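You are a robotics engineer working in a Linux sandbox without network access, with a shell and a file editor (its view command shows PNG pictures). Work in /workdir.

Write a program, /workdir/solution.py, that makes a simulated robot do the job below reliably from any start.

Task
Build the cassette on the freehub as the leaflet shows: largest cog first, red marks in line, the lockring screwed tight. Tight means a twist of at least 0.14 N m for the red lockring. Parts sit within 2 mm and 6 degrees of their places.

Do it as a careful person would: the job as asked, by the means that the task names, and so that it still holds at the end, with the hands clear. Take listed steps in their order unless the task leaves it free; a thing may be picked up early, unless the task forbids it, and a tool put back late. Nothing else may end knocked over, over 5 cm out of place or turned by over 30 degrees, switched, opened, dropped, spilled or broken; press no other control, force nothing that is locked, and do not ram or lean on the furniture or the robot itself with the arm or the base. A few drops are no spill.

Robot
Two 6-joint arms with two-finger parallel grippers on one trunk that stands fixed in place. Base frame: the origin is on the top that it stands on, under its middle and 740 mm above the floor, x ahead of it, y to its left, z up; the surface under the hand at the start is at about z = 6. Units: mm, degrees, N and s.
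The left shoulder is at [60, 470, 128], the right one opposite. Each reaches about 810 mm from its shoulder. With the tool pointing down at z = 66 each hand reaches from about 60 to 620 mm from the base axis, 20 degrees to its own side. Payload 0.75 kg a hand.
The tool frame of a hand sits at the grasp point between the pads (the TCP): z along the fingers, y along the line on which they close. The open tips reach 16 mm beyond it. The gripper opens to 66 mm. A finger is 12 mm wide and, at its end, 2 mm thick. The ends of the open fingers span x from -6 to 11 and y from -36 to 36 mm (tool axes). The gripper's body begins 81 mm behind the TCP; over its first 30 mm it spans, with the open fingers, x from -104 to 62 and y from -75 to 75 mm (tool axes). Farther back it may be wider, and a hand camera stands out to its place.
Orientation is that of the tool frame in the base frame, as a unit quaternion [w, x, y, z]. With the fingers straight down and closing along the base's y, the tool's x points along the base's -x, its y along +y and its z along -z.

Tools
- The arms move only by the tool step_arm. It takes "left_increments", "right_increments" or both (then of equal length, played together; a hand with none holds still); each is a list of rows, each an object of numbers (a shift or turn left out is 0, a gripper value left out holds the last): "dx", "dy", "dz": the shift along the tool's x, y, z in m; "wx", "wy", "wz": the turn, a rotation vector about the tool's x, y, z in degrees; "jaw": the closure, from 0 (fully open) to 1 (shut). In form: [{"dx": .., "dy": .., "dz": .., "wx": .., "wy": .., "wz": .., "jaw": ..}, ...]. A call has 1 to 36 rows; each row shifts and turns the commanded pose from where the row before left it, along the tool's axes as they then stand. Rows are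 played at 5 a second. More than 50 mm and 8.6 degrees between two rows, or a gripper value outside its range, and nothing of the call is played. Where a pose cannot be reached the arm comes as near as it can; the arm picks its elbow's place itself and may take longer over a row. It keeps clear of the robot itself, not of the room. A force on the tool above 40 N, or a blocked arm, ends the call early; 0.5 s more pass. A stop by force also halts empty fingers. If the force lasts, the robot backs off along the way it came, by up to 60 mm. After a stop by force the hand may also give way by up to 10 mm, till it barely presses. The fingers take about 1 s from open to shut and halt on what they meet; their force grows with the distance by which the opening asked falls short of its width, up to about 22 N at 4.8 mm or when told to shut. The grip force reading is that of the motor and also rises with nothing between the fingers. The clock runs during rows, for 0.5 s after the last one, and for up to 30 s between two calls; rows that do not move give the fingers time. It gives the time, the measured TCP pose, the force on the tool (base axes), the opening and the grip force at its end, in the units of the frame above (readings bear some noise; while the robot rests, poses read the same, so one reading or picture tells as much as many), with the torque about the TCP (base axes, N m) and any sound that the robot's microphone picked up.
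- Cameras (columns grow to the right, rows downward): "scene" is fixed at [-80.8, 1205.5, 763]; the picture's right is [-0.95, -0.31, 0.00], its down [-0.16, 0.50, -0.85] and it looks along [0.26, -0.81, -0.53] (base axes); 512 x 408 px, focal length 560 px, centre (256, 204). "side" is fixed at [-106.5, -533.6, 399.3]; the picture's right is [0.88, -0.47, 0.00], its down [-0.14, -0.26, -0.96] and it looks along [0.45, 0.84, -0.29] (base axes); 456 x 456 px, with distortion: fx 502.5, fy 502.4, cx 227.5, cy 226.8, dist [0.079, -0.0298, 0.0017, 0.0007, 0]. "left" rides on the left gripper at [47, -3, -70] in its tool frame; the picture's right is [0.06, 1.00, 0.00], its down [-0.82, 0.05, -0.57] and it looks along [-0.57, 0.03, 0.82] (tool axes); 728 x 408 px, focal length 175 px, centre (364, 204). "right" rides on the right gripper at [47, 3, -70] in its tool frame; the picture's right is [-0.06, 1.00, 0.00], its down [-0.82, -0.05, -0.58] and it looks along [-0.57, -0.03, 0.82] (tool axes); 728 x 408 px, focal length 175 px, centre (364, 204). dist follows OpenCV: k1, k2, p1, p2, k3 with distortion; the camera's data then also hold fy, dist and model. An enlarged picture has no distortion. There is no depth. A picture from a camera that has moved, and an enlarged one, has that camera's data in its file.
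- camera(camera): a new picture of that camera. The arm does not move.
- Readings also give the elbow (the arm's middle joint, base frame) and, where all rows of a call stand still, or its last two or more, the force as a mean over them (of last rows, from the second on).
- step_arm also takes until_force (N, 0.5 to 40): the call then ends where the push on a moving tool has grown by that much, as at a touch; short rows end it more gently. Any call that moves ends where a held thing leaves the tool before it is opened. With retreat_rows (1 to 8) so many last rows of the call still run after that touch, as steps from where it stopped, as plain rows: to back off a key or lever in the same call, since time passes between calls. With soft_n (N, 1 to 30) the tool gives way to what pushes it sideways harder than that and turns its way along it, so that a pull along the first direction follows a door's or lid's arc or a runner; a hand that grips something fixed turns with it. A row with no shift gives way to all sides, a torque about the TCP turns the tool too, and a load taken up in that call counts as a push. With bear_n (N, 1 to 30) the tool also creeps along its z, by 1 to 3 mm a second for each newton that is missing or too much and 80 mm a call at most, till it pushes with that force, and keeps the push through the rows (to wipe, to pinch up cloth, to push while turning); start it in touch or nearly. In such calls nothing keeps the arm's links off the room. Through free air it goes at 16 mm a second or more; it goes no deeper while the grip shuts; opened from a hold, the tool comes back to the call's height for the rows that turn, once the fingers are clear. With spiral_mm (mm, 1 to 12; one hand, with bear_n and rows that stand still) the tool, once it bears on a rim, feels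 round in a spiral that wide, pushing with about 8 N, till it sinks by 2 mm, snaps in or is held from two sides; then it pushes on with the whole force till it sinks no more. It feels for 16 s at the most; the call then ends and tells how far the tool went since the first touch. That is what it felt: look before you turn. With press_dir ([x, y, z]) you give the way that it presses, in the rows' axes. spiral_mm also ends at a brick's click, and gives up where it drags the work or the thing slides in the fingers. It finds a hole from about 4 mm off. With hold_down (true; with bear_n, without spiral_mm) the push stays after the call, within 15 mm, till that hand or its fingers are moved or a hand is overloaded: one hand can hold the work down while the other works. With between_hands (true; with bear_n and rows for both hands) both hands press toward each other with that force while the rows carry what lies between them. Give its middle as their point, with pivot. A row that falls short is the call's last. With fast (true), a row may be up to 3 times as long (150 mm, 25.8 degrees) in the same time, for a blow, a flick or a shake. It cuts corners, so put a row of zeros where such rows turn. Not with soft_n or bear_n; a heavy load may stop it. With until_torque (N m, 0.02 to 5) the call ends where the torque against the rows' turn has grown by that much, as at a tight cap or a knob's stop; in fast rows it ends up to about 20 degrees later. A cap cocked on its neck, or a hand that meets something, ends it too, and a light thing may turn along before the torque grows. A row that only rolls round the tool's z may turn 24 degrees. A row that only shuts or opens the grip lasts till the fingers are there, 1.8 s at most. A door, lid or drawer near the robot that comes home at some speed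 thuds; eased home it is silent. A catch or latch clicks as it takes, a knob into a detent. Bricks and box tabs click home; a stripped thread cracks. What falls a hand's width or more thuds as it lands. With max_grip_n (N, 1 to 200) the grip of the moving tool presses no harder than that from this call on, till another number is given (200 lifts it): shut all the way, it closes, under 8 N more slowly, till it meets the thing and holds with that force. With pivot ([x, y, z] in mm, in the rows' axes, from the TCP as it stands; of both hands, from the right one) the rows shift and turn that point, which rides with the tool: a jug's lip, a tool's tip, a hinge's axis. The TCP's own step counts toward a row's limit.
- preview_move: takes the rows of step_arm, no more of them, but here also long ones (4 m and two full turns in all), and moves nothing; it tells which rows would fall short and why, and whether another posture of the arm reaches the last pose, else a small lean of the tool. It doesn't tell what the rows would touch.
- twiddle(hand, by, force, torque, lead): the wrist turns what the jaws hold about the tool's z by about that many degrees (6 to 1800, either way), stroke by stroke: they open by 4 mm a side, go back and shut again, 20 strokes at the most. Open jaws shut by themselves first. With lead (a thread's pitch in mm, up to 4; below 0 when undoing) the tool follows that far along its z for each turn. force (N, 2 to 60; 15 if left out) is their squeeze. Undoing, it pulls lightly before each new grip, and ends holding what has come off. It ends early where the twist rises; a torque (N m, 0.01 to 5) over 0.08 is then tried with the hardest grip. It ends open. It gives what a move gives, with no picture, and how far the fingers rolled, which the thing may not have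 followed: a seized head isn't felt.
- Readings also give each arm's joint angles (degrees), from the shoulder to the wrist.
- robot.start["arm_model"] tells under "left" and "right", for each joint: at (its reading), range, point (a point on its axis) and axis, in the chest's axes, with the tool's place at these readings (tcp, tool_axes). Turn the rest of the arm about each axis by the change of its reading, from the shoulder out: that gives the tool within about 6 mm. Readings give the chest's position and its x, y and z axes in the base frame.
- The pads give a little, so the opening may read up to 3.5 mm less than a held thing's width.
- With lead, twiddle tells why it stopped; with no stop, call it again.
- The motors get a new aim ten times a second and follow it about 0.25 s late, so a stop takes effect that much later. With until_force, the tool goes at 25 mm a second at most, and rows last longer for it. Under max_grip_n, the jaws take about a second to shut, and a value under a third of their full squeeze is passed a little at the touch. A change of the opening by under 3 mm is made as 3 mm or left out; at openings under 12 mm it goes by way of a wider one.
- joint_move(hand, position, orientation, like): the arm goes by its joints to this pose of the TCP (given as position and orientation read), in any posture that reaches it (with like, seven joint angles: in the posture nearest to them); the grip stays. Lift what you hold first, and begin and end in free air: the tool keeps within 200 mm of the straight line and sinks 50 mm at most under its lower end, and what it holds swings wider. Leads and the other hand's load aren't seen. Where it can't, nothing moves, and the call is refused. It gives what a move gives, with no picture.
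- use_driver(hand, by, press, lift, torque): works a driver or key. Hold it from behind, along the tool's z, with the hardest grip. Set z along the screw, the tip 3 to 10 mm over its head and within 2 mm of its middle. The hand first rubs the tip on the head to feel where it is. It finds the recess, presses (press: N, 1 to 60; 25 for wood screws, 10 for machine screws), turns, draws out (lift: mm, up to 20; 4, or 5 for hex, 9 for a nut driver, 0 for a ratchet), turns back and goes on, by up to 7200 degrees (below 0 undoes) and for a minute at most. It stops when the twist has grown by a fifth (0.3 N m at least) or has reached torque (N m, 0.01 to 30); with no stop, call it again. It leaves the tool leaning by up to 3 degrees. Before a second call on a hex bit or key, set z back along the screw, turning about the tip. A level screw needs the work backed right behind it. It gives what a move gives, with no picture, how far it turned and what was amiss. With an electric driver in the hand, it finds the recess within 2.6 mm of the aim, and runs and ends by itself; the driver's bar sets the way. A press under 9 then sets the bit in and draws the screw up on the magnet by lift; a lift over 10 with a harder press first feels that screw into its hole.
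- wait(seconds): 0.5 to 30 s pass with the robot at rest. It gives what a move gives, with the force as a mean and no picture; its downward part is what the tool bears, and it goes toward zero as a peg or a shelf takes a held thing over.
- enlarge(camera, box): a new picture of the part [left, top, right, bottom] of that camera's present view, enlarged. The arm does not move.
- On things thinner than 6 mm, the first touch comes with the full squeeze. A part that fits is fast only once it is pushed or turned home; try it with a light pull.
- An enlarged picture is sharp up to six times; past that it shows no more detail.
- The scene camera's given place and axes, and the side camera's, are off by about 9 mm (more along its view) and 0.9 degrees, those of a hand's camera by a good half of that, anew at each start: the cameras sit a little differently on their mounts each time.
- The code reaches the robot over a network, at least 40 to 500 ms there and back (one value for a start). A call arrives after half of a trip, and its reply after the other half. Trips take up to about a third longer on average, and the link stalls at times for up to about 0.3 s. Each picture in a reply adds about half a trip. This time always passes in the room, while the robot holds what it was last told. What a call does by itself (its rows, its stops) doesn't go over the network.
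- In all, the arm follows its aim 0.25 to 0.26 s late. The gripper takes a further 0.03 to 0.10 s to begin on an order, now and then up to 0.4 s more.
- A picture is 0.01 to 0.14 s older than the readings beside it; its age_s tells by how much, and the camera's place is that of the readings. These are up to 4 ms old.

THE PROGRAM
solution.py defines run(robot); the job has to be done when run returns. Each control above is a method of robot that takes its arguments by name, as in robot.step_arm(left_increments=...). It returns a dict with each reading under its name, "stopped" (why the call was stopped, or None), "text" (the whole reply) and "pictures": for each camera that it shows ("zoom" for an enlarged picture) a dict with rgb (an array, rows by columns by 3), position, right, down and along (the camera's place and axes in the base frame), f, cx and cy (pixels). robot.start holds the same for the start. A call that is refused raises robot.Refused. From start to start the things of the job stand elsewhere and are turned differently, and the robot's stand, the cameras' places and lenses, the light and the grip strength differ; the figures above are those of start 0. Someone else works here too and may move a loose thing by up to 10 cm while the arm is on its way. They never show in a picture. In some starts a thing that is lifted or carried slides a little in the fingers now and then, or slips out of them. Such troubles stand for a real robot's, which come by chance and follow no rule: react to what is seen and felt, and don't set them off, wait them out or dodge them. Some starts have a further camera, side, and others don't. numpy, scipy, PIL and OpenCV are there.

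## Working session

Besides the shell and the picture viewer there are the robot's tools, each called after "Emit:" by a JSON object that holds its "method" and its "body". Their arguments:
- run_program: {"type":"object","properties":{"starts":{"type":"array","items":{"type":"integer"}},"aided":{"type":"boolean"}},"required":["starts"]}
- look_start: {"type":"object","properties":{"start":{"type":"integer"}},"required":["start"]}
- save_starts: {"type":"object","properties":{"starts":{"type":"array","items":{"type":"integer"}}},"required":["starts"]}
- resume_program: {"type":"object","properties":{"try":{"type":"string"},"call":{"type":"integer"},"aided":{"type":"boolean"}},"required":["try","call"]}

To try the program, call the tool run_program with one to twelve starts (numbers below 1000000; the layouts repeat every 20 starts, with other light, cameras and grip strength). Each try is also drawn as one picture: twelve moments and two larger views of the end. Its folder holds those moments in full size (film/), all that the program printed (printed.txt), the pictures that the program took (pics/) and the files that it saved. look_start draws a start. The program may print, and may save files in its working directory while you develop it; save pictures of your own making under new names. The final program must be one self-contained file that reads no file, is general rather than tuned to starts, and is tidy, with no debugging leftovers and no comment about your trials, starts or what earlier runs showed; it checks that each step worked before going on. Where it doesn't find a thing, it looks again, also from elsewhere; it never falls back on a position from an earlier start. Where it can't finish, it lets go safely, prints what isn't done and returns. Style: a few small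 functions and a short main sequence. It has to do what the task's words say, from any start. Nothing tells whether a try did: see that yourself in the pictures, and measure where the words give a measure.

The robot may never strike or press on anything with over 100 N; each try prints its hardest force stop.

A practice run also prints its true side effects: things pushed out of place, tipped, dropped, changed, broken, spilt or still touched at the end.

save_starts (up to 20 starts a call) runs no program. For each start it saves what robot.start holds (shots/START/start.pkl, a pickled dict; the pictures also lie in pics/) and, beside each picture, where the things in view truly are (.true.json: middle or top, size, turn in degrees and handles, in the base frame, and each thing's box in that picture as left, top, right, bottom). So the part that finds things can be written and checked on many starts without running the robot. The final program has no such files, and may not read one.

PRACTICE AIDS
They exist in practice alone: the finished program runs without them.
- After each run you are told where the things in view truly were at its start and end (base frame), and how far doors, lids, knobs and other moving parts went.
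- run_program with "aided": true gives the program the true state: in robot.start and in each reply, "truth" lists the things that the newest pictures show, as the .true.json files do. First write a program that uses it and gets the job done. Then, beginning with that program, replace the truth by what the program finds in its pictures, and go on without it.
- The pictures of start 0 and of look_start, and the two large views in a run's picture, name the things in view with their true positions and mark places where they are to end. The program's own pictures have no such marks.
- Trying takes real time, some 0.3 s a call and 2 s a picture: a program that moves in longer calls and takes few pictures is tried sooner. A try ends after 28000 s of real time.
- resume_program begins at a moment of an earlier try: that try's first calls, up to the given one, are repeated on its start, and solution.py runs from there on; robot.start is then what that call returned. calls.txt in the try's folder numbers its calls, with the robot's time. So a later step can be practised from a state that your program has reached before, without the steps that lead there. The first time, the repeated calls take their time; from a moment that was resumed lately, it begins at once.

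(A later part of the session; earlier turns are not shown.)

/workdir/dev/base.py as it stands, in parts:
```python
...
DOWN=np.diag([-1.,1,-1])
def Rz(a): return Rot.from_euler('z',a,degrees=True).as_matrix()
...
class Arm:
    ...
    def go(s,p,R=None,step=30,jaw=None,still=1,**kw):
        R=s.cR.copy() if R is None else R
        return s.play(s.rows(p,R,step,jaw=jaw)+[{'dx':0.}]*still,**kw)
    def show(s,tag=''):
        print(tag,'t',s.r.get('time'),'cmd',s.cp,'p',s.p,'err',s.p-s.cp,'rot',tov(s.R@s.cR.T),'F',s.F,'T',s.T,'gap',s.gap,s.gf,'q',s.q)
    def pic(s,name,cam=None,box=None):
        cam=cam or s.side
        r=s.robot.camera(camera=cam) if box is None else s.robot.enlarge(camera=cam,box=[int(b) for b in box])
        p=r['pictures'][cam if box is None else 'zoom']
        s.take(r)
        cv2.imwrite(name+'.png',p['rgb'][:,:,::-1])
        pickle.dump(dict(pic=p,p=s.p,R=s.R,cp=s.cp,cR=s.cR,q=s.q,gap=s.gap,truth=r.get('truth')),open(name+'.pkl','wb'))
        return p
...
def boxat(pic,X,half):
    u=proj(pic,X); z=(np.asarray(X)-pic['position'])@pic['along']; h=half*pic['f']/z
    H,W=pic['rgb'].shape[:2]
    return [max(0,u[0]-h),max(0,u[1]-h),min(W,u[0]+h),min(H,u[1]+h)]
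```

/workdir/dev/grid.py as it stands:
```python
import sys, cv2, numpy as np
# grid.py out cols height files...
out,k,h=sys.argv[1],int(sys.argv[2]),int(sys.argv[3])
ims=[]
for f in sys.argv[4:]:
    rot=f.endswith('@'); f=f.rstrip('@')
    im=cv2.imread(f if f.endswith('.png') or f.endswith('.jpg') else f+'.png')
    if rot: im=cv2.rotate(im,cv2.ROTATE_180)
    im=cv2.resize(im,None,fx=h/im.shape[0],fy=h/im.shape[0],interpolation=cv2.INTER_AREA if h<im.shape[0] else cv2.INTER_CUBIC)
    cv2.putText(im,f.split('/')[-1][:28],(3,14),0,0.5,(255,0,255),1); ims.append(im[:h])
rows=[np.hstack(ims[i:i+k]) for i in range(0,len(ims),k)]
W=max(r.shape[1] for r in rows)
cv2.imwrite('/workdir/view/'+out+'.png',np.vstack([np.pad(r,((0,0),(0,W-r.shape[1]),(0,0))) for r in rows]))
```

View /workdir/view/a.png

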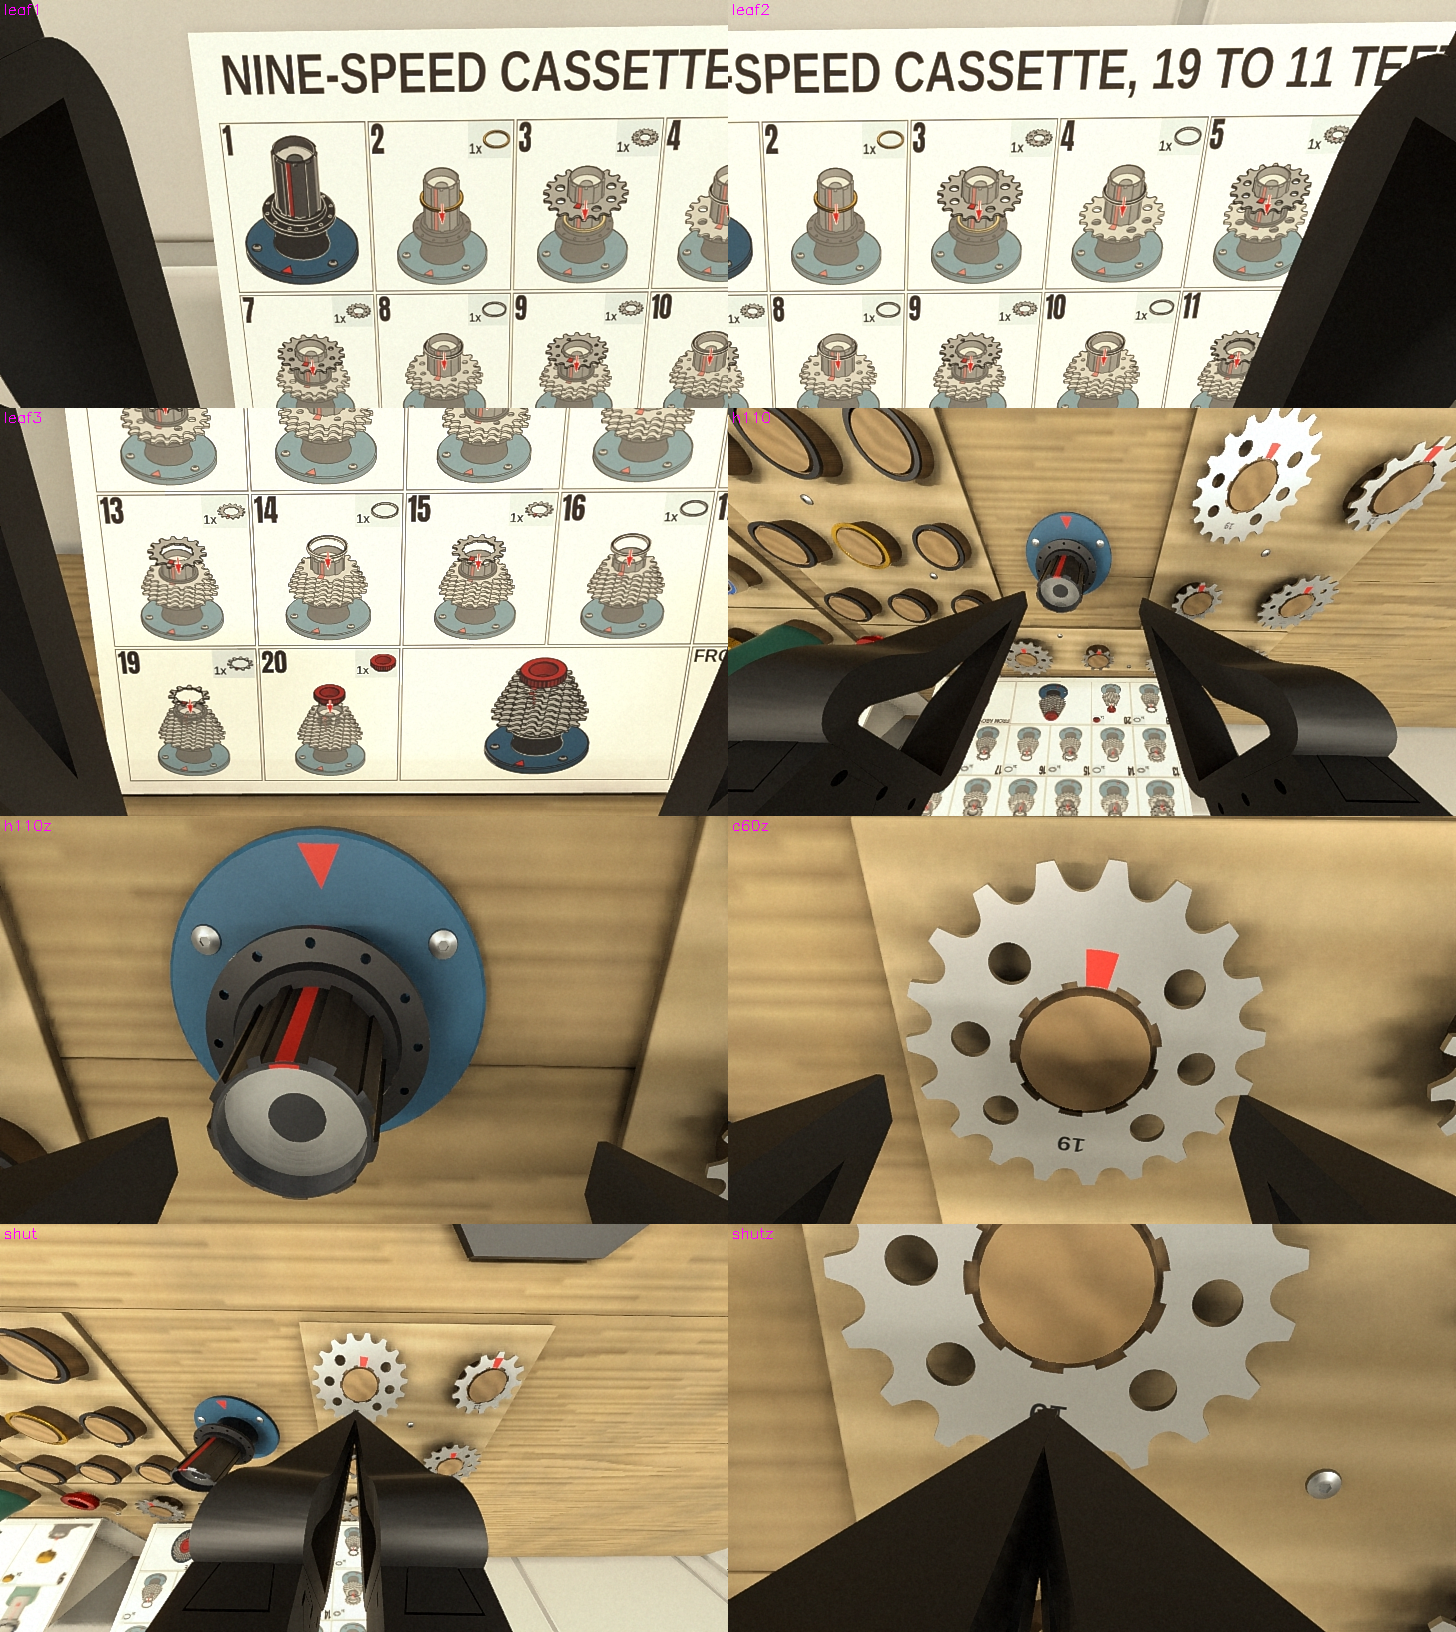

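View /workdir/view/b.png

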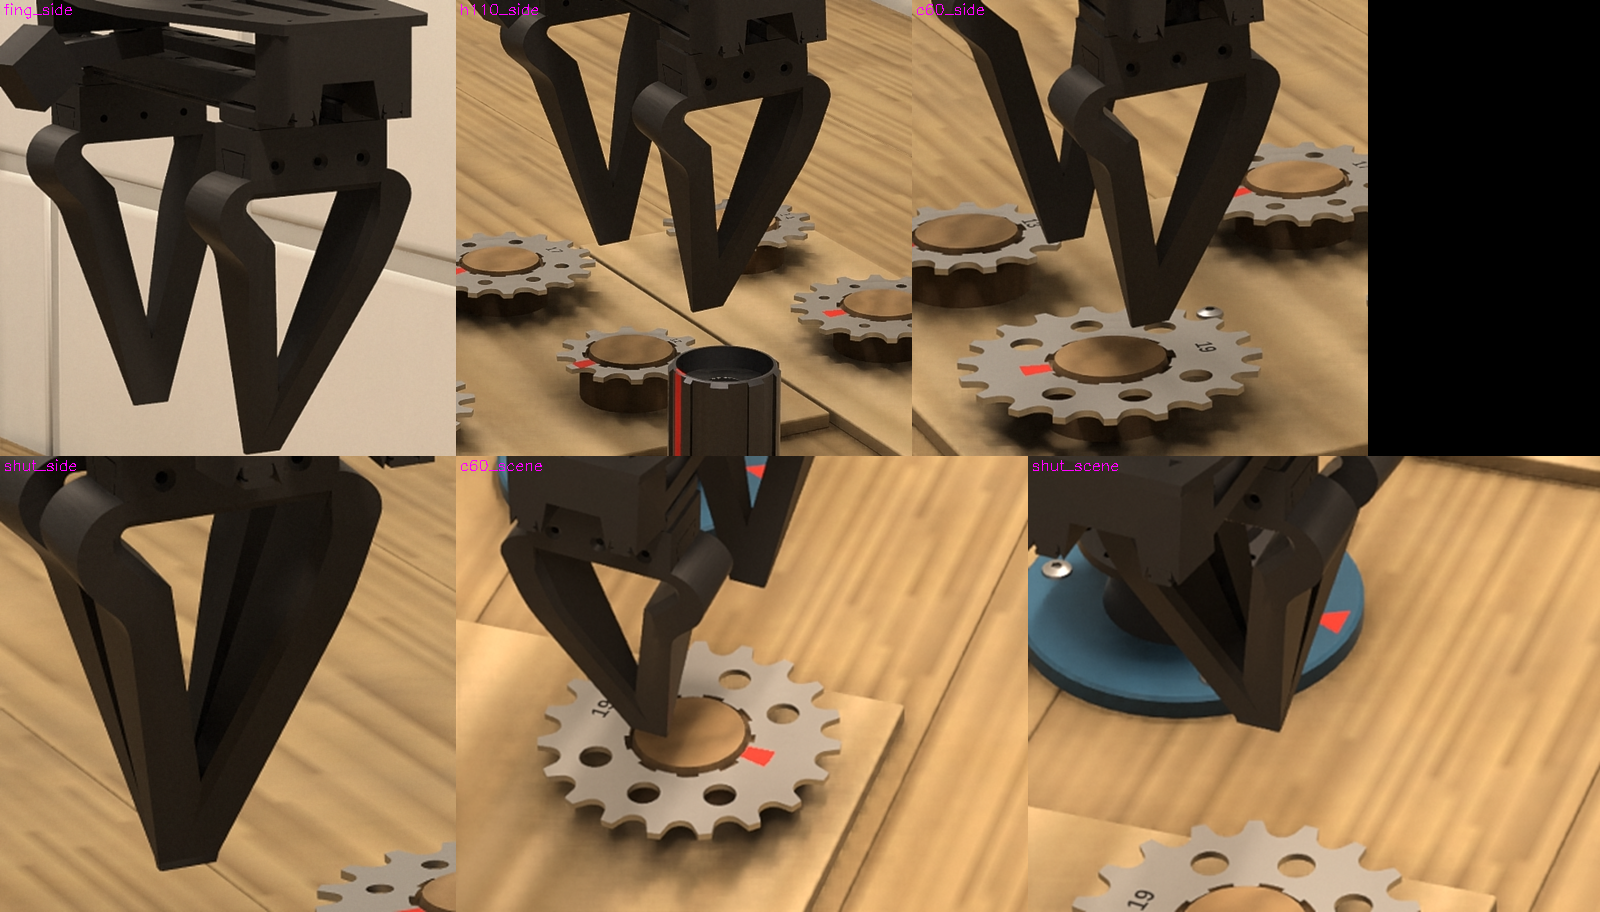

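```bash
cd /workdir; cat > dev/g1.py <<'E'
import pickle, numpy as np, cv2
from scipy.optimize import least_squares
from scipy.spatial.transform import Rotation as Rot
import matplotlib
E
python3 dev/g1.py; cat > dev/g1.py <<'E'
import pickle, numpy as np, cv2
from scipy.optimize import least_squares
from scipy.spatial.transform import Rotation as Rot
np.set_printoptions(precision=2, suppress=True, linewidth=200)
d=pickle.load(open('runs/003_start0/c60z.pkl','rb')); p=d['pic']
im=p['rgb'].astype(float)
s=cv2.GaussianBlur((im[...,2]+1)/(im[...,0]+1),(0,0),0.7)
big=cv2.resize(s,None,fx=4,fy=4,interpolation=cv2.INTER_CUBIC)
v=cv2.resize(im.mean(2),None,fx=4,fy=4,interpolation=cv2.INTER_CUBIC)
m=((big>0.72)&(v>90)).astype(np.uint8)
cs,h=cv2.findContours(m,cv2.RETR_CCOMP,cv2.CHAIN_APPROX_NONE)
i=int(np.argmax([cv2.contourArea(c) for c in cs]))
uv=(cs[i][:,0]+0.5)/4
Rc=np.stack([p['right'],p['down'],p['along']],1)
def back(uv,x):
    R=Rot.from_rotvec([x[0],x[1],0]).as_matrix()@Rc
    ray=np.c_[(uv[:,0]-p['cx'])/p['f'],(uv[:,1]-p['cy'])/p['f'],np.ones(len(uv))]@R.T
    return np.array([x[2],x[3]])+ray[:,:2]*(-x[4]/ray[:,2:])
H=p['position'][2]-22
q=back(uv,[0,0,0,0,H]); c=q.mean(0); print(c+p['position'][:2],H)
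def res(x):
    q=back(uv,[*x[:4],H]); r=np.hypot(*q.T); a=np.arctan2(q[:,1],q[:,0])*19
    A=np.c_[np.ones(len(a)),np.concatenate([np.c_[np.cos(k*a),np.sin(k*a)] for k in range(1,10)],1)]
    return r-A@np.linalg.lstsq(A,r,rcond=None)[0]
o=least_squares(res,[0,0,-c[0],-c[1]],loss='soft_l1',f_scale=0.1); x=o.x; print(np.degrees(x[:2]),x[2:],np.median(abs(o.fun)))
q=back(uv,[*x,H]); r=np.hypot(*q.T); print(np.percentile(r,[1,3,5,85,90,95,99]))
k=40.08/np.percentile(r,90); print('scale',k)
R=Rot.from_rotvec([x[0],x[1],0]).as_matrix()@Rc
C=np.array([x[2]*k,x[3]*k,H*k])
g=np.arange(-45,45,0.1)+0.05; Y,X=np.meshgrid(g,g)
P=(np.stack([X,Y,0*X],-1)-C)@R
o=cv2.remap(p['rgb'],(p['cx']+p['f']*P[...,0]/P[...,2]-.5).astype('f4'),(p['cy']+p['f']*P[...,1]/P[...,2]-.5).astype('f4'),cv2.INTER_CUBIC)[...,::-1].copy()
for rr in (15,16,17,18,35,40): cv2.circle(o,(450,450),rr*10,(255,0,0),1)
cv2.imwrite('view/a.png',o)
q=q*k; r=r*k; a=np.arctan2(q[:,1],q[:,0]); ph=np.angle((np.exp(19j*a)*(r-r.mean())).sum()); print('phase',np.degrees(ph)/19)
b=(19*a-ph+np.pi)%(2*np.pi)-np.pi
for lo in np.arange(0,180,7.5):
    s=(abs(np.degrees(b))>=lo)&(abs(np.degrees(b))<lo+7.5); print(lo+3.75,np.median(r[s]).round(2),end=' | ')
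for j in range(len(cs)):
    if h[0][j][3]==i and len(cs[j])>100:
        q=back((cs[j][:,0]+.5)/4,[*x,H])*k; c=q.mean(0); print('\nhole',np.hypot(*c),np.degrees(np.arctan2(c[1],c[0])),np.percentile(np.hypot(*(q-c).T),[10,50,90]),end='')
E
python3 dev/g1.py
```

```text
[246.98 353.41] 109.6
[-2.33 37.42] [27.05  2.68] 1.5847040920057012
[28.53 29.   29.61 35.97 36.41 37.16 37.56]
scale 1.100946422729435
phase -5.103250380283055
3.75 36.4 | 11.25 37.24 | 18.75 39.39 | 26.25 38.45 | 33.75 38.26 | 41.25 38.15 | 48.75 37.05 | 56.25 36.61 | 63.75 36.44 | 71.25 36.97 | 78.75 37.86 | 86.25 37.06 | 93.75 36.39 | 101.25 36.01 | 108.75 35.8 | 116.25 35.58 | 123.75 35.28 | 131.25 35.36 | 138.75 35.23 | 146.25 35.18 | 153.75 35.19 | 161.25 35.5 | 168.75 35.49 | 176.25 35.2 | 
hole 27.059247700791065 0.06355622358808383 [0.55 1.31 1.73]
hole 27.12449899851673 -6.785692929473934 [0.63 1.41 1.74]
hole 27.212286333412308 34.30797336052485 [3.13 3.48 3.93]
hole 27.25360725938473 -41.37622315646225 [3.29 3.65 4.07]
hole 27.021681942293203 71.73715299260016 [3.63 3.99 4.35]
hole 26.408638259315538 -79.8210241736973 [3.91 4.26 4.6 ]
hole 24.13630707659488 113.72232288114593 [4.4  4.67 4.92]
hole 2.240670146155636 15.938926055626407 [12.79 17.35 19.01]
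hole 22.59027051740852 -125.96698743905499 [4.65 4.88 5.08]Traceback (most recent call last):
  File "/workdir/dev/g1.py", line 4, in <module>
    import matplotlib
ModuleNotFoundError: No module named 'matplotlib'
```

View /workdir/view/a.png

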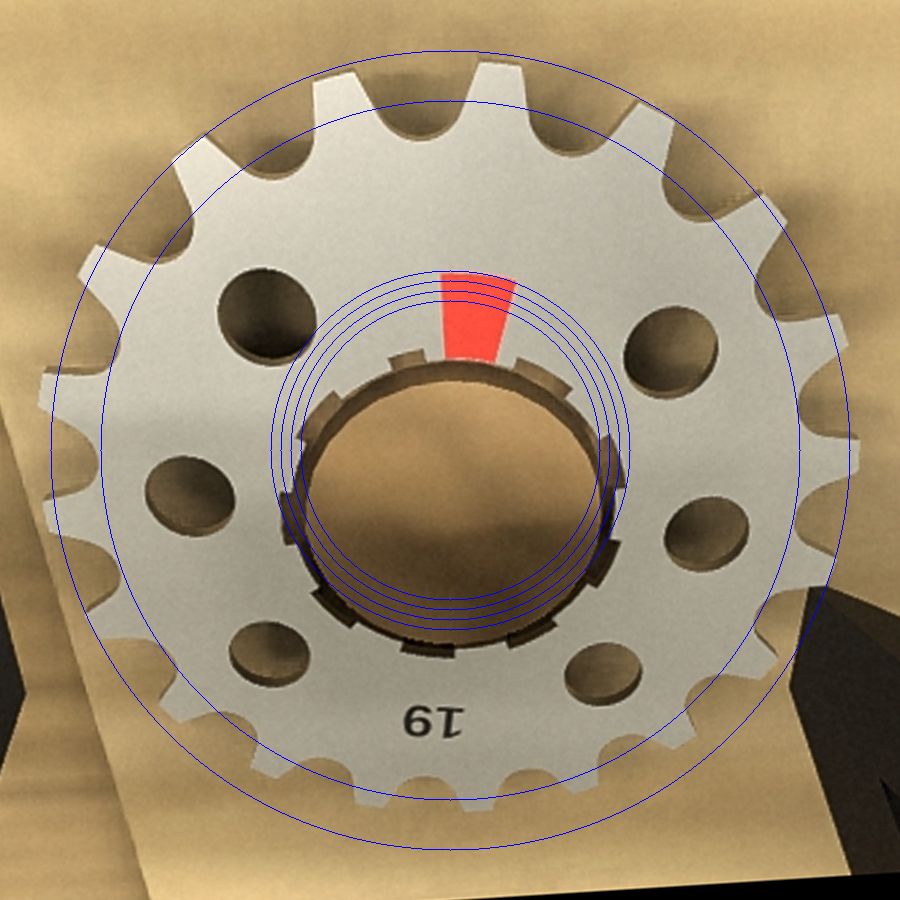

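```bash
cd /workdir; python3 - <<'E'
s=open('dev/g1.py').read()
s=s.replace("return r-A@np.linalg.lstsq(A,r,rcond=None)[0]","return (r-A@np.linalg.lstsq(A,r,rcond=None)[0])*37/r.mean()")
s=s.replace("[0,0,-c[0],-c[1]],loss='soft_l1',f_scale=0.1)","[0,0,-(245-p['position'][0]),-(355-p['position'][1])] if 0 else [0,0,-c0[0],-c0[1]],loss='soft_l1',f_scale=0.1,x_scale=[.01,.01,1,1],bounds=([-.15,-.15,-99,-99],[.15,.15,99,99]))")
s=s.replace("def res(x):","A=np.c_[2*q,np.ones(len(q))]; c0=np.linalg.lstsq(A,(q**2).sum(1),rcond=None)[0][:2]\ndef res(x):")
open('dev/g1.py','w').write(s)
E
python3 dev/g1.py
```

```text
[246.98 353.41] 109.6
[ 0.27 -2.53] [-61.04  -2.89] 0.04139297374194176
[35.3  35.33 35.35 41.06 41.09 41.12 41.15]
scale 0.9753100582361084
phase 4.280948729088946
3.75 40.09 | 11.25 40.09 | 18.75 40.09 | 26.25 40.09 | 33.75 40.09 | 41.25 40.03 | 48.75 39.66 | 56.25 38.97 | 63.75 38.2 | 71.25 37.47 | 78.75 36.79 | 86.25 36.25 | 93.75 35.85 | 101.25 35.55 | 108.75 35.3 | 116.25 35.11 | 123.75 34.95 | 131.25 34.82 | 138.75 34.71 | 146.25 34.62 | 153.75 34.54 | 161.25 34.49 | 168.75 34.46 | 176.25 34.44 | 
hole 26.0179313569662 -0.8678783315801911 [0.69 1.79 2.37]
hole 26.0801490438593 -8.944987754148384 [0.73 1.8  2.48]
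hole 25.875953328666537 39.79915408602744 [4.3  4.35 4.39]
hole 25.832462404850922 -50.09947698222233 [4.31 4.35 4.4 ]
hole 25.805019514135115 84.78793964901135 [4.3  4.33 4.38]
hole 25.826016724742566 -95.23587364469792 [4.28 4.34 4.42]
hole 25.85222560554586 129.93090509449343 [4.26 4.33 4.39]
hole 3.9339264020538716 176.89546090785072 [13.28 17.47 20.48]
hole 25.872031966656394 -140.26325313192237 [4.23 4.3  4.36]
```

View /workdir/view/a.png

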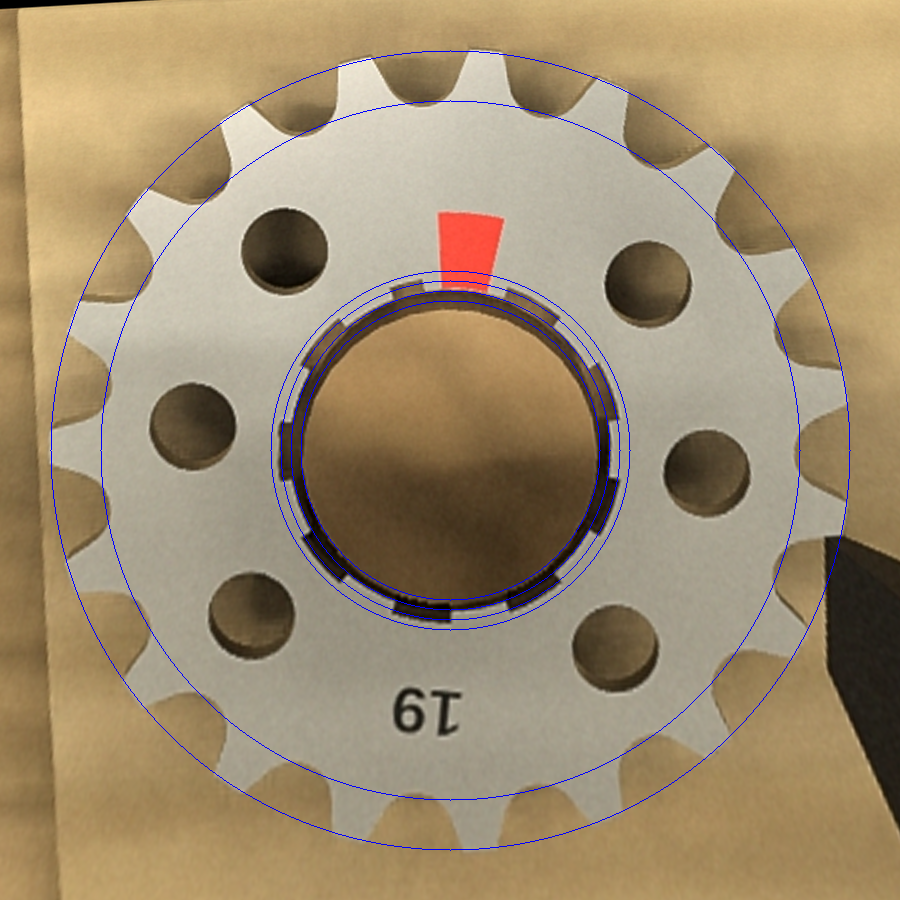

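```bash
cd /workdir; cat > dev/e2.py <<'E'
def run(robot):
    L=Arm(robot,'left'); S=robot.start['pictures']
    L.go([300,600,200],DOWN)
    for j in (0,0.25,0.5,0.75):
        L.go(L.cp,jaw=j,still=5); L.show('jaw')
        p=L.pic(f'f{j}'); 
        tip=L.p+L.R@[3,0,10]
        L.pic(f'f{j}z',box=boxat(p,tip,26))
        if j==0:
            L.pic(f'f{j}a',box=boxat(p,tip+[0,34,0],14)); L.pic(f'f{j}b',box=boxat(p,tip-[0,34,0],14))
    L.go(L.cp,jaw=0,still=5)
    for i,(pos,yaw) in enumerate([([300,230,130],0),([340,230,130],0),([270,230,120],0),([300,230,130],60),([300,230,130],-90),([300,230,200],0),([300,230,110],0)]):
        L.go(pos,Rz(yaw)@DOWN); p=L.pic(f'h{i}'); L.pic(f'h{i}z',box=boxat(p,[300,230,45],50)); L.pic(f'h{i}t',box=boxat(p,[300,230,75],28))
    for i,pos in enumerate([[295,100,60],[295,30,60]]):
        L.go([*pos[:2],120],DOWN); L.go(pos); p=L.pic(f'r{i}'); L.pic(f'r{i}z',box=boxat(p,[*pos[:2],22],35))
    L.go([295,30,150])
E
cat dev/base.py dev/e2.py > solution.py
```

```text
(no output)
```

Emit:
{"method": "run_program", "body": {"starts": [0,4,11,10]}}

```text
start 0: the program ran to its end; ended at 46 s after 53 calls; force stops 0; side effects: none; picture: runs/004_start0/film.png
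truly, at the start (base frame, mm): gold base shim middle [295.0, 30.0, 21.0], turned -90.0 degrees; nineteen-tooth cog middle [245.0, 355.0, 21.0], turned -98.0 degrees; black cog spacer middle [225.0, 100.0, 21.0], turned -90.0 degrees; eighteen-tooth cog middle [455.0, 145.0, 21.0], turned -91.0 degrees; black cog spacer middle [225.0, 30.0, 21.0], turned -90.0 degrees; seventeen-tooth cog middle [350.0, 465.0, 21.0], turned -84.0 degrees; black cog spacer middle [225.0, -40.0, 21.0], turned -90.0 degrees; sixteen-tooth cog middle [455.0, 355.0, 21.0], turned -94.0 degrees; black cog spacer middle [295.0, 100.0, 21.0], turned -90.0 degrees; fifteen-tooth cog middle [455.0, 45.0, 21.0], turned -87.0 degrees; black cog spacer middle [295.0, -40.0, 21.0], turned -90.0 degrees; fourteen-tooth cog middle [455.0, 465.0, 21.0], turned -97.0 degrees; black cog spacer middle [365.0, 100.0, 21.0], turned -90.0 degrees; thirteen-tooth cog middle [245.0, 465.0, 21.0], turned -90.0 degrees; black cog spacer middle [365.0, 30.0, 21.0], turned -90.0 degrees; twelve-tooth cog middle [350.0, 355.0, 21.0], turned -83.0 degrees
truly, at the end (base frame, mm): gold base shim middle [295.0, 30.0, 21.0], turned -90.0 degrees; nineteen-tooth cog middle [245.0, 355.0, 21.0], turned -98.0 degrees; black cog spacer middle [225.0, 100.0, 21.0], turned -90.0 degrees; eighteen-tooth cog middle [455.0, 145.0, 21.0], turned -91.0 degrees; black cog spacer middle [225.0, 30.0, 21.0], turned -90.0 degrees; seventeen-tooth cog middle [350.0, 465.0, 21.0], turned -84.0 degrees; black cog spacer middle [225.0, -40.0, 21.0], turned -90.0 degrees; sixteen-tooth cog middle [455.0, 355.0, 21.0], turned -94.0 degrees; black cog spacer middle [295.0, 100.0, 21.0], turned -90.0 degrees; fifteen-tooth cog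 middle [455.0, 45.0, 21.0], turned -87.0 degrees; black cog spacer middle [295.0, -40.0, 21.0], turned -90.0 degrees; fourteen-tooth cog middle [455.0, 465.0, 21.0], turned -97.0 degrees; black cog spacer middle [365.0, 100.0, 21.0], turned -90.0 degrees; thirteen-tooth cog middle [245.0, 465.0, 21.0], turned -90.0 degrees; black cog spacer middle [365.0, 30.0, 21.0], turned -90.0 degrees; twelve-tooth cog middle [350.0, 355.0, 21.0], turned -83.0 degrees
jaw t 5.0 cmd [300. 600. 200.] p [297.9 598.8 198.3] err [-2.1 -1.2 -1.7] rot [-1.15  0.11 -0.11] F [-6.7 -4.1 -3. ] T [-0.04  0.27  0.02] gap 66.0 0.1 q [-29.  -16.    0.  112.6   0.8  84.  -29.3]
jaw t 7.9 cmd [300. 600. 200.] p [298.5 598.9 198.6] err [-1.5 -1.1 -1.4] rot [-1.15 -0.   -0.23] F [-6.1 -3.4 -1.4] T [-0.01  0.28  0.  ] gap 49.9 0.0 q [-29.  -15.9   0.  112.5   0.9  84.  -29.4]
jaw t 10.3 cmd [300. 600. 200.] p [298.9 599.3 199. ] err [-1.1 -0.7 -1. ] rot [-0.92 -0.   -0.11] F [-3.5 -0.3 -0.6] T [-0.15  0.17 -0.01] gap 32.9 0.0 q [-29.  -15.9   0.  112.5   0.7  83.9 -29.2]
jaw t 12.8 cmd [300. 600. 200.] p [299.2 599.2 199.1] err [-0.8 -0.8 -0.9] rot [-0.92 -0.11 -0.11] F [-1.6 -1.4 -0.6] T [-0.02  0.26 -0.01] gap 16.1 0.1 q [-29.  -15.9   0.  112.4   0.8  83.9 -29.2]

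start 4: the program ran to its end; ended at 44 s after 53 calls; force stops 0; side effects: none; picture: runs/004_start4/film.png
truly, at the start (base frame, mm): gold base shim middle [295.0, 30.0, 21.0], turned -90.0 degrees; nineteen-tooth cog middle [245.0, 355.0, 21.0], turned -98.0 degrees; black cog spacer middle [225.0, 100.0, 21.0], turned -90.0 degrees; eighteen-tooth cog middle [455.0, 145.0, 21.0], turned -91.0 degrees; black cog spacer middle [225.0, 30.0, 21.0], turned -90.0 degrees; seventeen-tooth cog middle [350.0, 465.0, 21.0], turned -84.0 degrees; black cog spacer middle [225.0, -40.0, 21.0], turned -90.0 degrees; sixteen-tooth cog middle [455.0, 355.0, 21.0], turned -94.0 degrees; black cog spacer middle [295.0, 100.0, 21.0], turned -90.0 degrees; fifteen-tooth cog middle [455.0, 45.0, 21.0], turned -87.0 degrees; black cog spacer middle [295.0, -40.0, 21.0], turned -90.0 degrees; fourteen-tooth cog middle [455.0, 465.0, 21.0], turned -97.0 degrees; black cog spacer middle [365.0, 100.0, 21.0], turned -90.0 degrees; thirteen-tooth cog middle [245.0, 465.0, 21.0], turned -90.0 degrees; black cog spacer middle [365.0, 30.0, 21.0], turned -90.0 degrees; twelve-tooth cog middle [350.0, 355.0, 21.0], turned -83.0 degrees
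truly, at the end (base frame, mm): gold base shim middle [295.0, 30.0, 21.0], turned -90.0 degrees; nineteen-tooth cog middle [245.0, 355.0, 21.0], turned -98.0 degrees; black cog spacer middle [225.0, 100.0, 21.0], turned -90.0 degrees; eighteen-tooth cog middle [455.0, 145.0, 21.0], turned -91.0 degrees; black cog spacer middle [225.0, 30.0, 21.0], turned -90.0 degrees; seventeen-tooth cog middle [350.0, 465.0, 21.0], turned -84.0 degrees; black cog spacer middle [225.0, -40.0, 21.0], turned -90.0 degrees; sixteen-tooth cog middle [455.0, 355.0, 21.0], turned -94.0 degrees; black cog spacer middle [295.0, 100.0, 21.0], turned -90.0 degrees; fifteen-tooth cog middle [455.0, 45.0, 21.0], turned -87.0 degrees; black cog spacer middle [295.0, -40.0, 21.0], turned -90.0 degrees; fourteen-tooth cog middle [455.0, 465.0, 21.0], turned -97.0 degrees; black cog spacer middle [365.0, 100.0, 21.0], turned -90.0 degrees; thirteen-tooth cog middle [245.0, 465.0, 21.0], turned -90.0 degrees; black cog spacer middle [365.0, 30.0, 21.0], turned -90.0 degrees; twelve-tooth cog middle [350.0, 355.0, 21.0], turned -83.0 degrees
jaw t 4.6 cmd [300. 600. 200.] p [299.1 598.6 201.6] err [-0.9 -1.4  1.6] rot [-0.46 -0.46 -0.11] F [-0.2 -0.4  4.6] T [-0.02  0.27  0.02] gap 65.9 0.0 q [-28.7 -16.3   0.  112.3   0.6  84.  -28.8]
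jaw t 7.2 cmd [300. 600. 200.] p [299.5 598.6 201. ] err [-0.5 -1.4  1. ] rot [-0.69 -0.46 -0.11] F [2.8 1.8 3.9] T [-0.03  0.31 -0.02] gap 50.0 0.1 q [-28.8 -16.3   0.  112.4   0.8  83.8 -29.1]
jaw t 9.6 cmd [300. 600. 200.] p [299.3 598.6 200.6] err [-0.7 -1.4  0.6] rot [-0.69 -0.46 -0.11] F [0.6 1.6 3. ] T [-0.14  0.11 -0.02] gap 33.1 0.0 q [-28.8 -16.3   0.  112.5   0.8  83.8 -29.1]
jaw t 11.9 cmd [300. 600. 200.] p [299.  598.5 200.4] err [-1.  -1.5  0.4] rot [-0.69 -0.34 -0.11] F [-0.1  1.3  2.1] T [-0.11 -0.01 -0.01] gap 16.9 0.0 q [-28.8 -16.3   0.  112.5   0.8  83.7 -29.1]

start 11: the program ran to its end; ended at 50 s after 53 calls; force stops 0; side effects: none; picture: runs/004_start11/film.png
truly, at the start (base frame, mm): gold base shim middle [295.0, 30.0, 21.0], turned -90.0 degrees; nineteen-tooth cog middle [245.0, 355.0, 21.0], turned -98.0 degrees; black cog spacer middle [225.0, 100.0, 21.0], turned -90.0 degrees; eighteen-tooth cog middle [455.0, 145.0, 21.0], turned -91.0 degrees; black cog spacer middle [225.0, 30.0, 21.0], turned -90.0 degrees; seventeen-tooth cog middle [350.0, 465.0, 21.0], turned -84.0 degrees; black cog spacer middle [225.0, -40.0, 21.0], turned -90.0 degrees; sixteen-tooth cog middle [455.0, 355.0, 21.0], turned -94.0 degrees; black cog spacer middle [295.0, 100.0, 21.0], turned -90.0 degrees; fifteen-tooth cog middle [455.0, 45.0, 21.0], turned -87.0 degrees; black cog spacer middle [295.0, -40.0, 21.0], turned -90.0 degrees; fourteen-tooth cog middle [455.0, 465.0, 21.0], turned -97.0 degrees; black cog spacer middle [365.0, 100.0, 21.0], turned -90.0 degrees; thirteen-tooth cog middle [245.0, 465.0, 21.0], turned -90.0 degrees; black cog spacer middle [365.0, 30.0, 21.0], turned -90.0 degrees; twelve-tooth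 cog middle [350.0, 355.0, 21.0], turned -83.0 degrees
truly, at the end (base frame, mm): gold base shim middle [295.0, 30.0, 21.0], turned -90.0 degrees; nineteen-tooth cog middle [245.0, 355.0, 21.0], turned -98.0 degrees; black cog spacer middle [225.0, 100.0, 21.0], turned -90.0 degrees; eighteen-tooth cog middle [455.0, 145.0, 21.0], turned -91.0 degrees; black cog spacer middle [225.0, 30.0, 21.0], turned -90.0 degrees; seventeen-tooth cog middle [350.0, 465.0, 21.0], turned -84.0 degrees; black cog spacer middle [225.0, -40.0, 21.0], turned -90.0 degrees; sixteen-tooth cog middle [455.0, 355.0, 21.0], turned -94.0 degrees; black cog spacer middle [295.0, 100.0, 21.0], turned -90.0 degrees; fifteen-tooth cog middle [455.0, 45.0, 21.0], turned -87.0 degrees; black cog spacer middle [295.0, -40.0, 21.0], turned -90.0 degrees; fourteen-tooth cog middle [455.0, 465.0, 21.0], turned -97.0 degrees; black cog spacer middle [365.0, 100.0, 21.0], turned -90.0 degrees; thirteen-tooth cog middle [245.0, 465.0, 21.0], turned -90.0 degrees; black cog spacer middle [365.0, 30.0, 21.0], turned -90.0 degrees; twelve-tooth cog middle [350.0, 355.0, 21.0], turned -83.0 degrees
jaw t 5.3 cmd [300. 600. 200.] p [295.7 596.5 196.7] err [-4.3 -3.5 -3.3] rot [-1.03  0.34  0.11] F [-6.3 -3.5 -2.3] T [-0.05  0.34  0.02] gap 66.0 0.1 q [-28.8 -16.4   0.  113.3   0.7  83.9 -28.8]
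jaw t 8.6 cmd [300. 600. 200.] p [296.2 596.9 197.2] err [-3.8 -3.1 -2.8] rot [-1.03  0.23  0.11] F [-5.4 -2.9 -2.4] T [-0.12  0.17  0.01] gap 49.9 0.0 q [-28.8 -16.4   0.  113.2   0.7  83.8 -28.8]
jaw t 11.3 cmd [300. 600. 200.] p [296.7 597.3 197.4] err [-3.3 -2.7 -2.6] rot [-0.92  0.11  0.11] F [-2.7 -2.3 -0.2] T [-0.2   0.3  -0.01] gap 33.0 0.0 q [-28.8 -16.4   0.  113.2   0.7  83.7 -28.8]
jaw t 14.0 cmd [300. 600. 200.] p [297.  597.7 197.1] err [-3.  -2.3 -2.9] rot [-1.03  0.11  0.23] F [-5.7 -3.5 -3.7] T [ 0.19 -0.08  0.05] gap 16.9 0.0 q [-28.9 -16.2   0.  113.1   0.8  83.7 -28.9]

start 10: the program ran to its end; ended at 59 s after 53 calls; force stops 0; side effects: none; picture: runs/004_start10/film.png
truly, at the start (base frame, mm): gold base shim middle [295.0, 30.0, 21.0], turned -90.0 degrees; nineteen-tooth cog middle [245.0, 355.0, 21.0], turned -98.0 degrees; black cog spacer middle [225.0, 100.0, 21.0], turned -90.0 degrees; eighteen-tooth cog middle [454.0, 146.0, 21.0], turned -96.0 degrees; black cog spacer middle [225.0, 30.0, 21.0], turned -90.0 degrees; seventeen-tooth cog middle [350.0, 465.0, 21.0], turned -84.0 degrees; black cog spacer middle [225.0, -40.0, 21.0], turned -90.0 degrees; sixteen-tooth cog middle [455.0, 355.0, 21.0], turned -94.0 degrees; black cog spacer middle [295.0, 100.0, 21.0], turned -90.0 degrees; fifteen-tooth cog middle [455.0, 45.0, 21.0], turned -87.0 degrees; black cog spacer middle [295.0, -40.0, 21.0], turned -90.0 degrees; fourteen-tooth cog middle [455.0, 465.0, 21.0], turned -97.0 degrees; black cog spacer middle [365.0, 100.0, 21.0], turned -90.0 degrees; thirteen-tooth cog middle [245.0, 465.0, 21.0], turned -90.0 degrees; black cog spacer middle [365.0, 30.0, 21.0], turned -90.0 degrees; twelve-tooth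 cog middle [350.0, 355.0, 21.0], turned -83.0 degrees
truly, at the end (base frame, mm): gold base shim middle [295.0, 30.0, 21.0], turned -90.0 degrees; nineteen-tooth cog middle [245.0, 355.0, 21.0], turned -98.0 degrees; black cog spacer middle [225.0, 100.0, 21.0], turned -90.0 degrees; eighteen-tooth cog middle [454.0, 146.0, 21.0], turned -96.0 degrees; black cog spacer middle [225.0, 30.0, 21.0], turned -90.0 degrees; seventeen-tooth cog middle [350.0, 465.0, 21.0], turned -84.0 degrees; black cog spacer middle [225.0, -40.0, 21.0], turned -90.0 degrees; sixteen-tooth cog middle [455.0, 355.0, 21.0], turned -94.0 degrees; black cog spacer middle [295.0, 100.0, 21.0], turned -90.0 degrees; fifteen-tooth cog middle [455.0, 45.0, 21.0], turned -87.0 degrees; black cog spacer middle [295.0, -40.0, 21.0], turned -90.0 degrees; fourteen-tooth cog middle [455.0, 465.0, 21.0], turned -97.0 degrees; black cog spacer middle [365.0, 100.0, 21.0], turned -90.0 degrees; thirteen-tooth cog middle [245.0, 465.0, 21.0], turned -90.0 degrees; black cog spacer middle [365.0, 30.0, 21.0], turned -90.0 degrees; twelve-tooth cog middle [350.0, 355.0, 21.0], turned -83.0 degrees
jaw t 5.1 cmd [300. 600. 200.] p [299.2 598.2 202.3] err [-0.8 -1.8  2.3] rot [-0.34  0.   -0.11] F [-2.7 -2.1  1.3] T [-0.05  0.26 -0.01] gap 66.0 0.1 q [-28.3 -16.2   0.  112.1   0.3  84.3 -28.5]
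jaw t 9.2 cmd [300. 600. 200.] p [299.7 598.3 202. ] err [-0.3 -1.7  2. ] rot [-0.34 -0.11 -0.11] F [-1.1 -1.3  2.5] T [-0.05  0.24  0.02] gap 49.9 0.1 q [-28.4 -16.2   0.  112.1   0.3  84.2 -28.5]
jaw t 12.4 cmd [300. 600. 200.] p [299.8 598.3 201.8] err [-0.2 -1.7  1.8] rot [-0.34 -0.11 -0.11] F [-2.7 -2.  -0.5] T [0.02 0.18 0.  ] gap 33.0 0.0 q [-28.4 -16.1   0.  112.1   0.3  84.1 -28.6]
jaw t 15.6 cmd [300. 600. 200.] p [299.9 598.4 201.8] err [-0.1 -1.6  1.8] rot [-0.34 -0.11 -0.11] F [-2.2 -2.4 -0.7] T [0.03 0.18 0.  ] gap 16.9 0.0 q [-28.4 -16.1   0.  112.1   0.3  84.1 -28.6]
```

```bash
cd /workdir/runs; python3 ../dev/grid.py a 3 306 004_start0/f0z 004_start0/f0a 004_start0/f0b 004_start11/f0z 004_start11/f0.5z 004_start11/f0.5 004_start10/f0z 004_start10/f0.75z 004_start4/f0z 004_start0/r0z 004_start0/r1z 004_start10/r1z 004_start0/h0t 004_start0/h2t 004_start0/h4t
```

```text
(no output)
```

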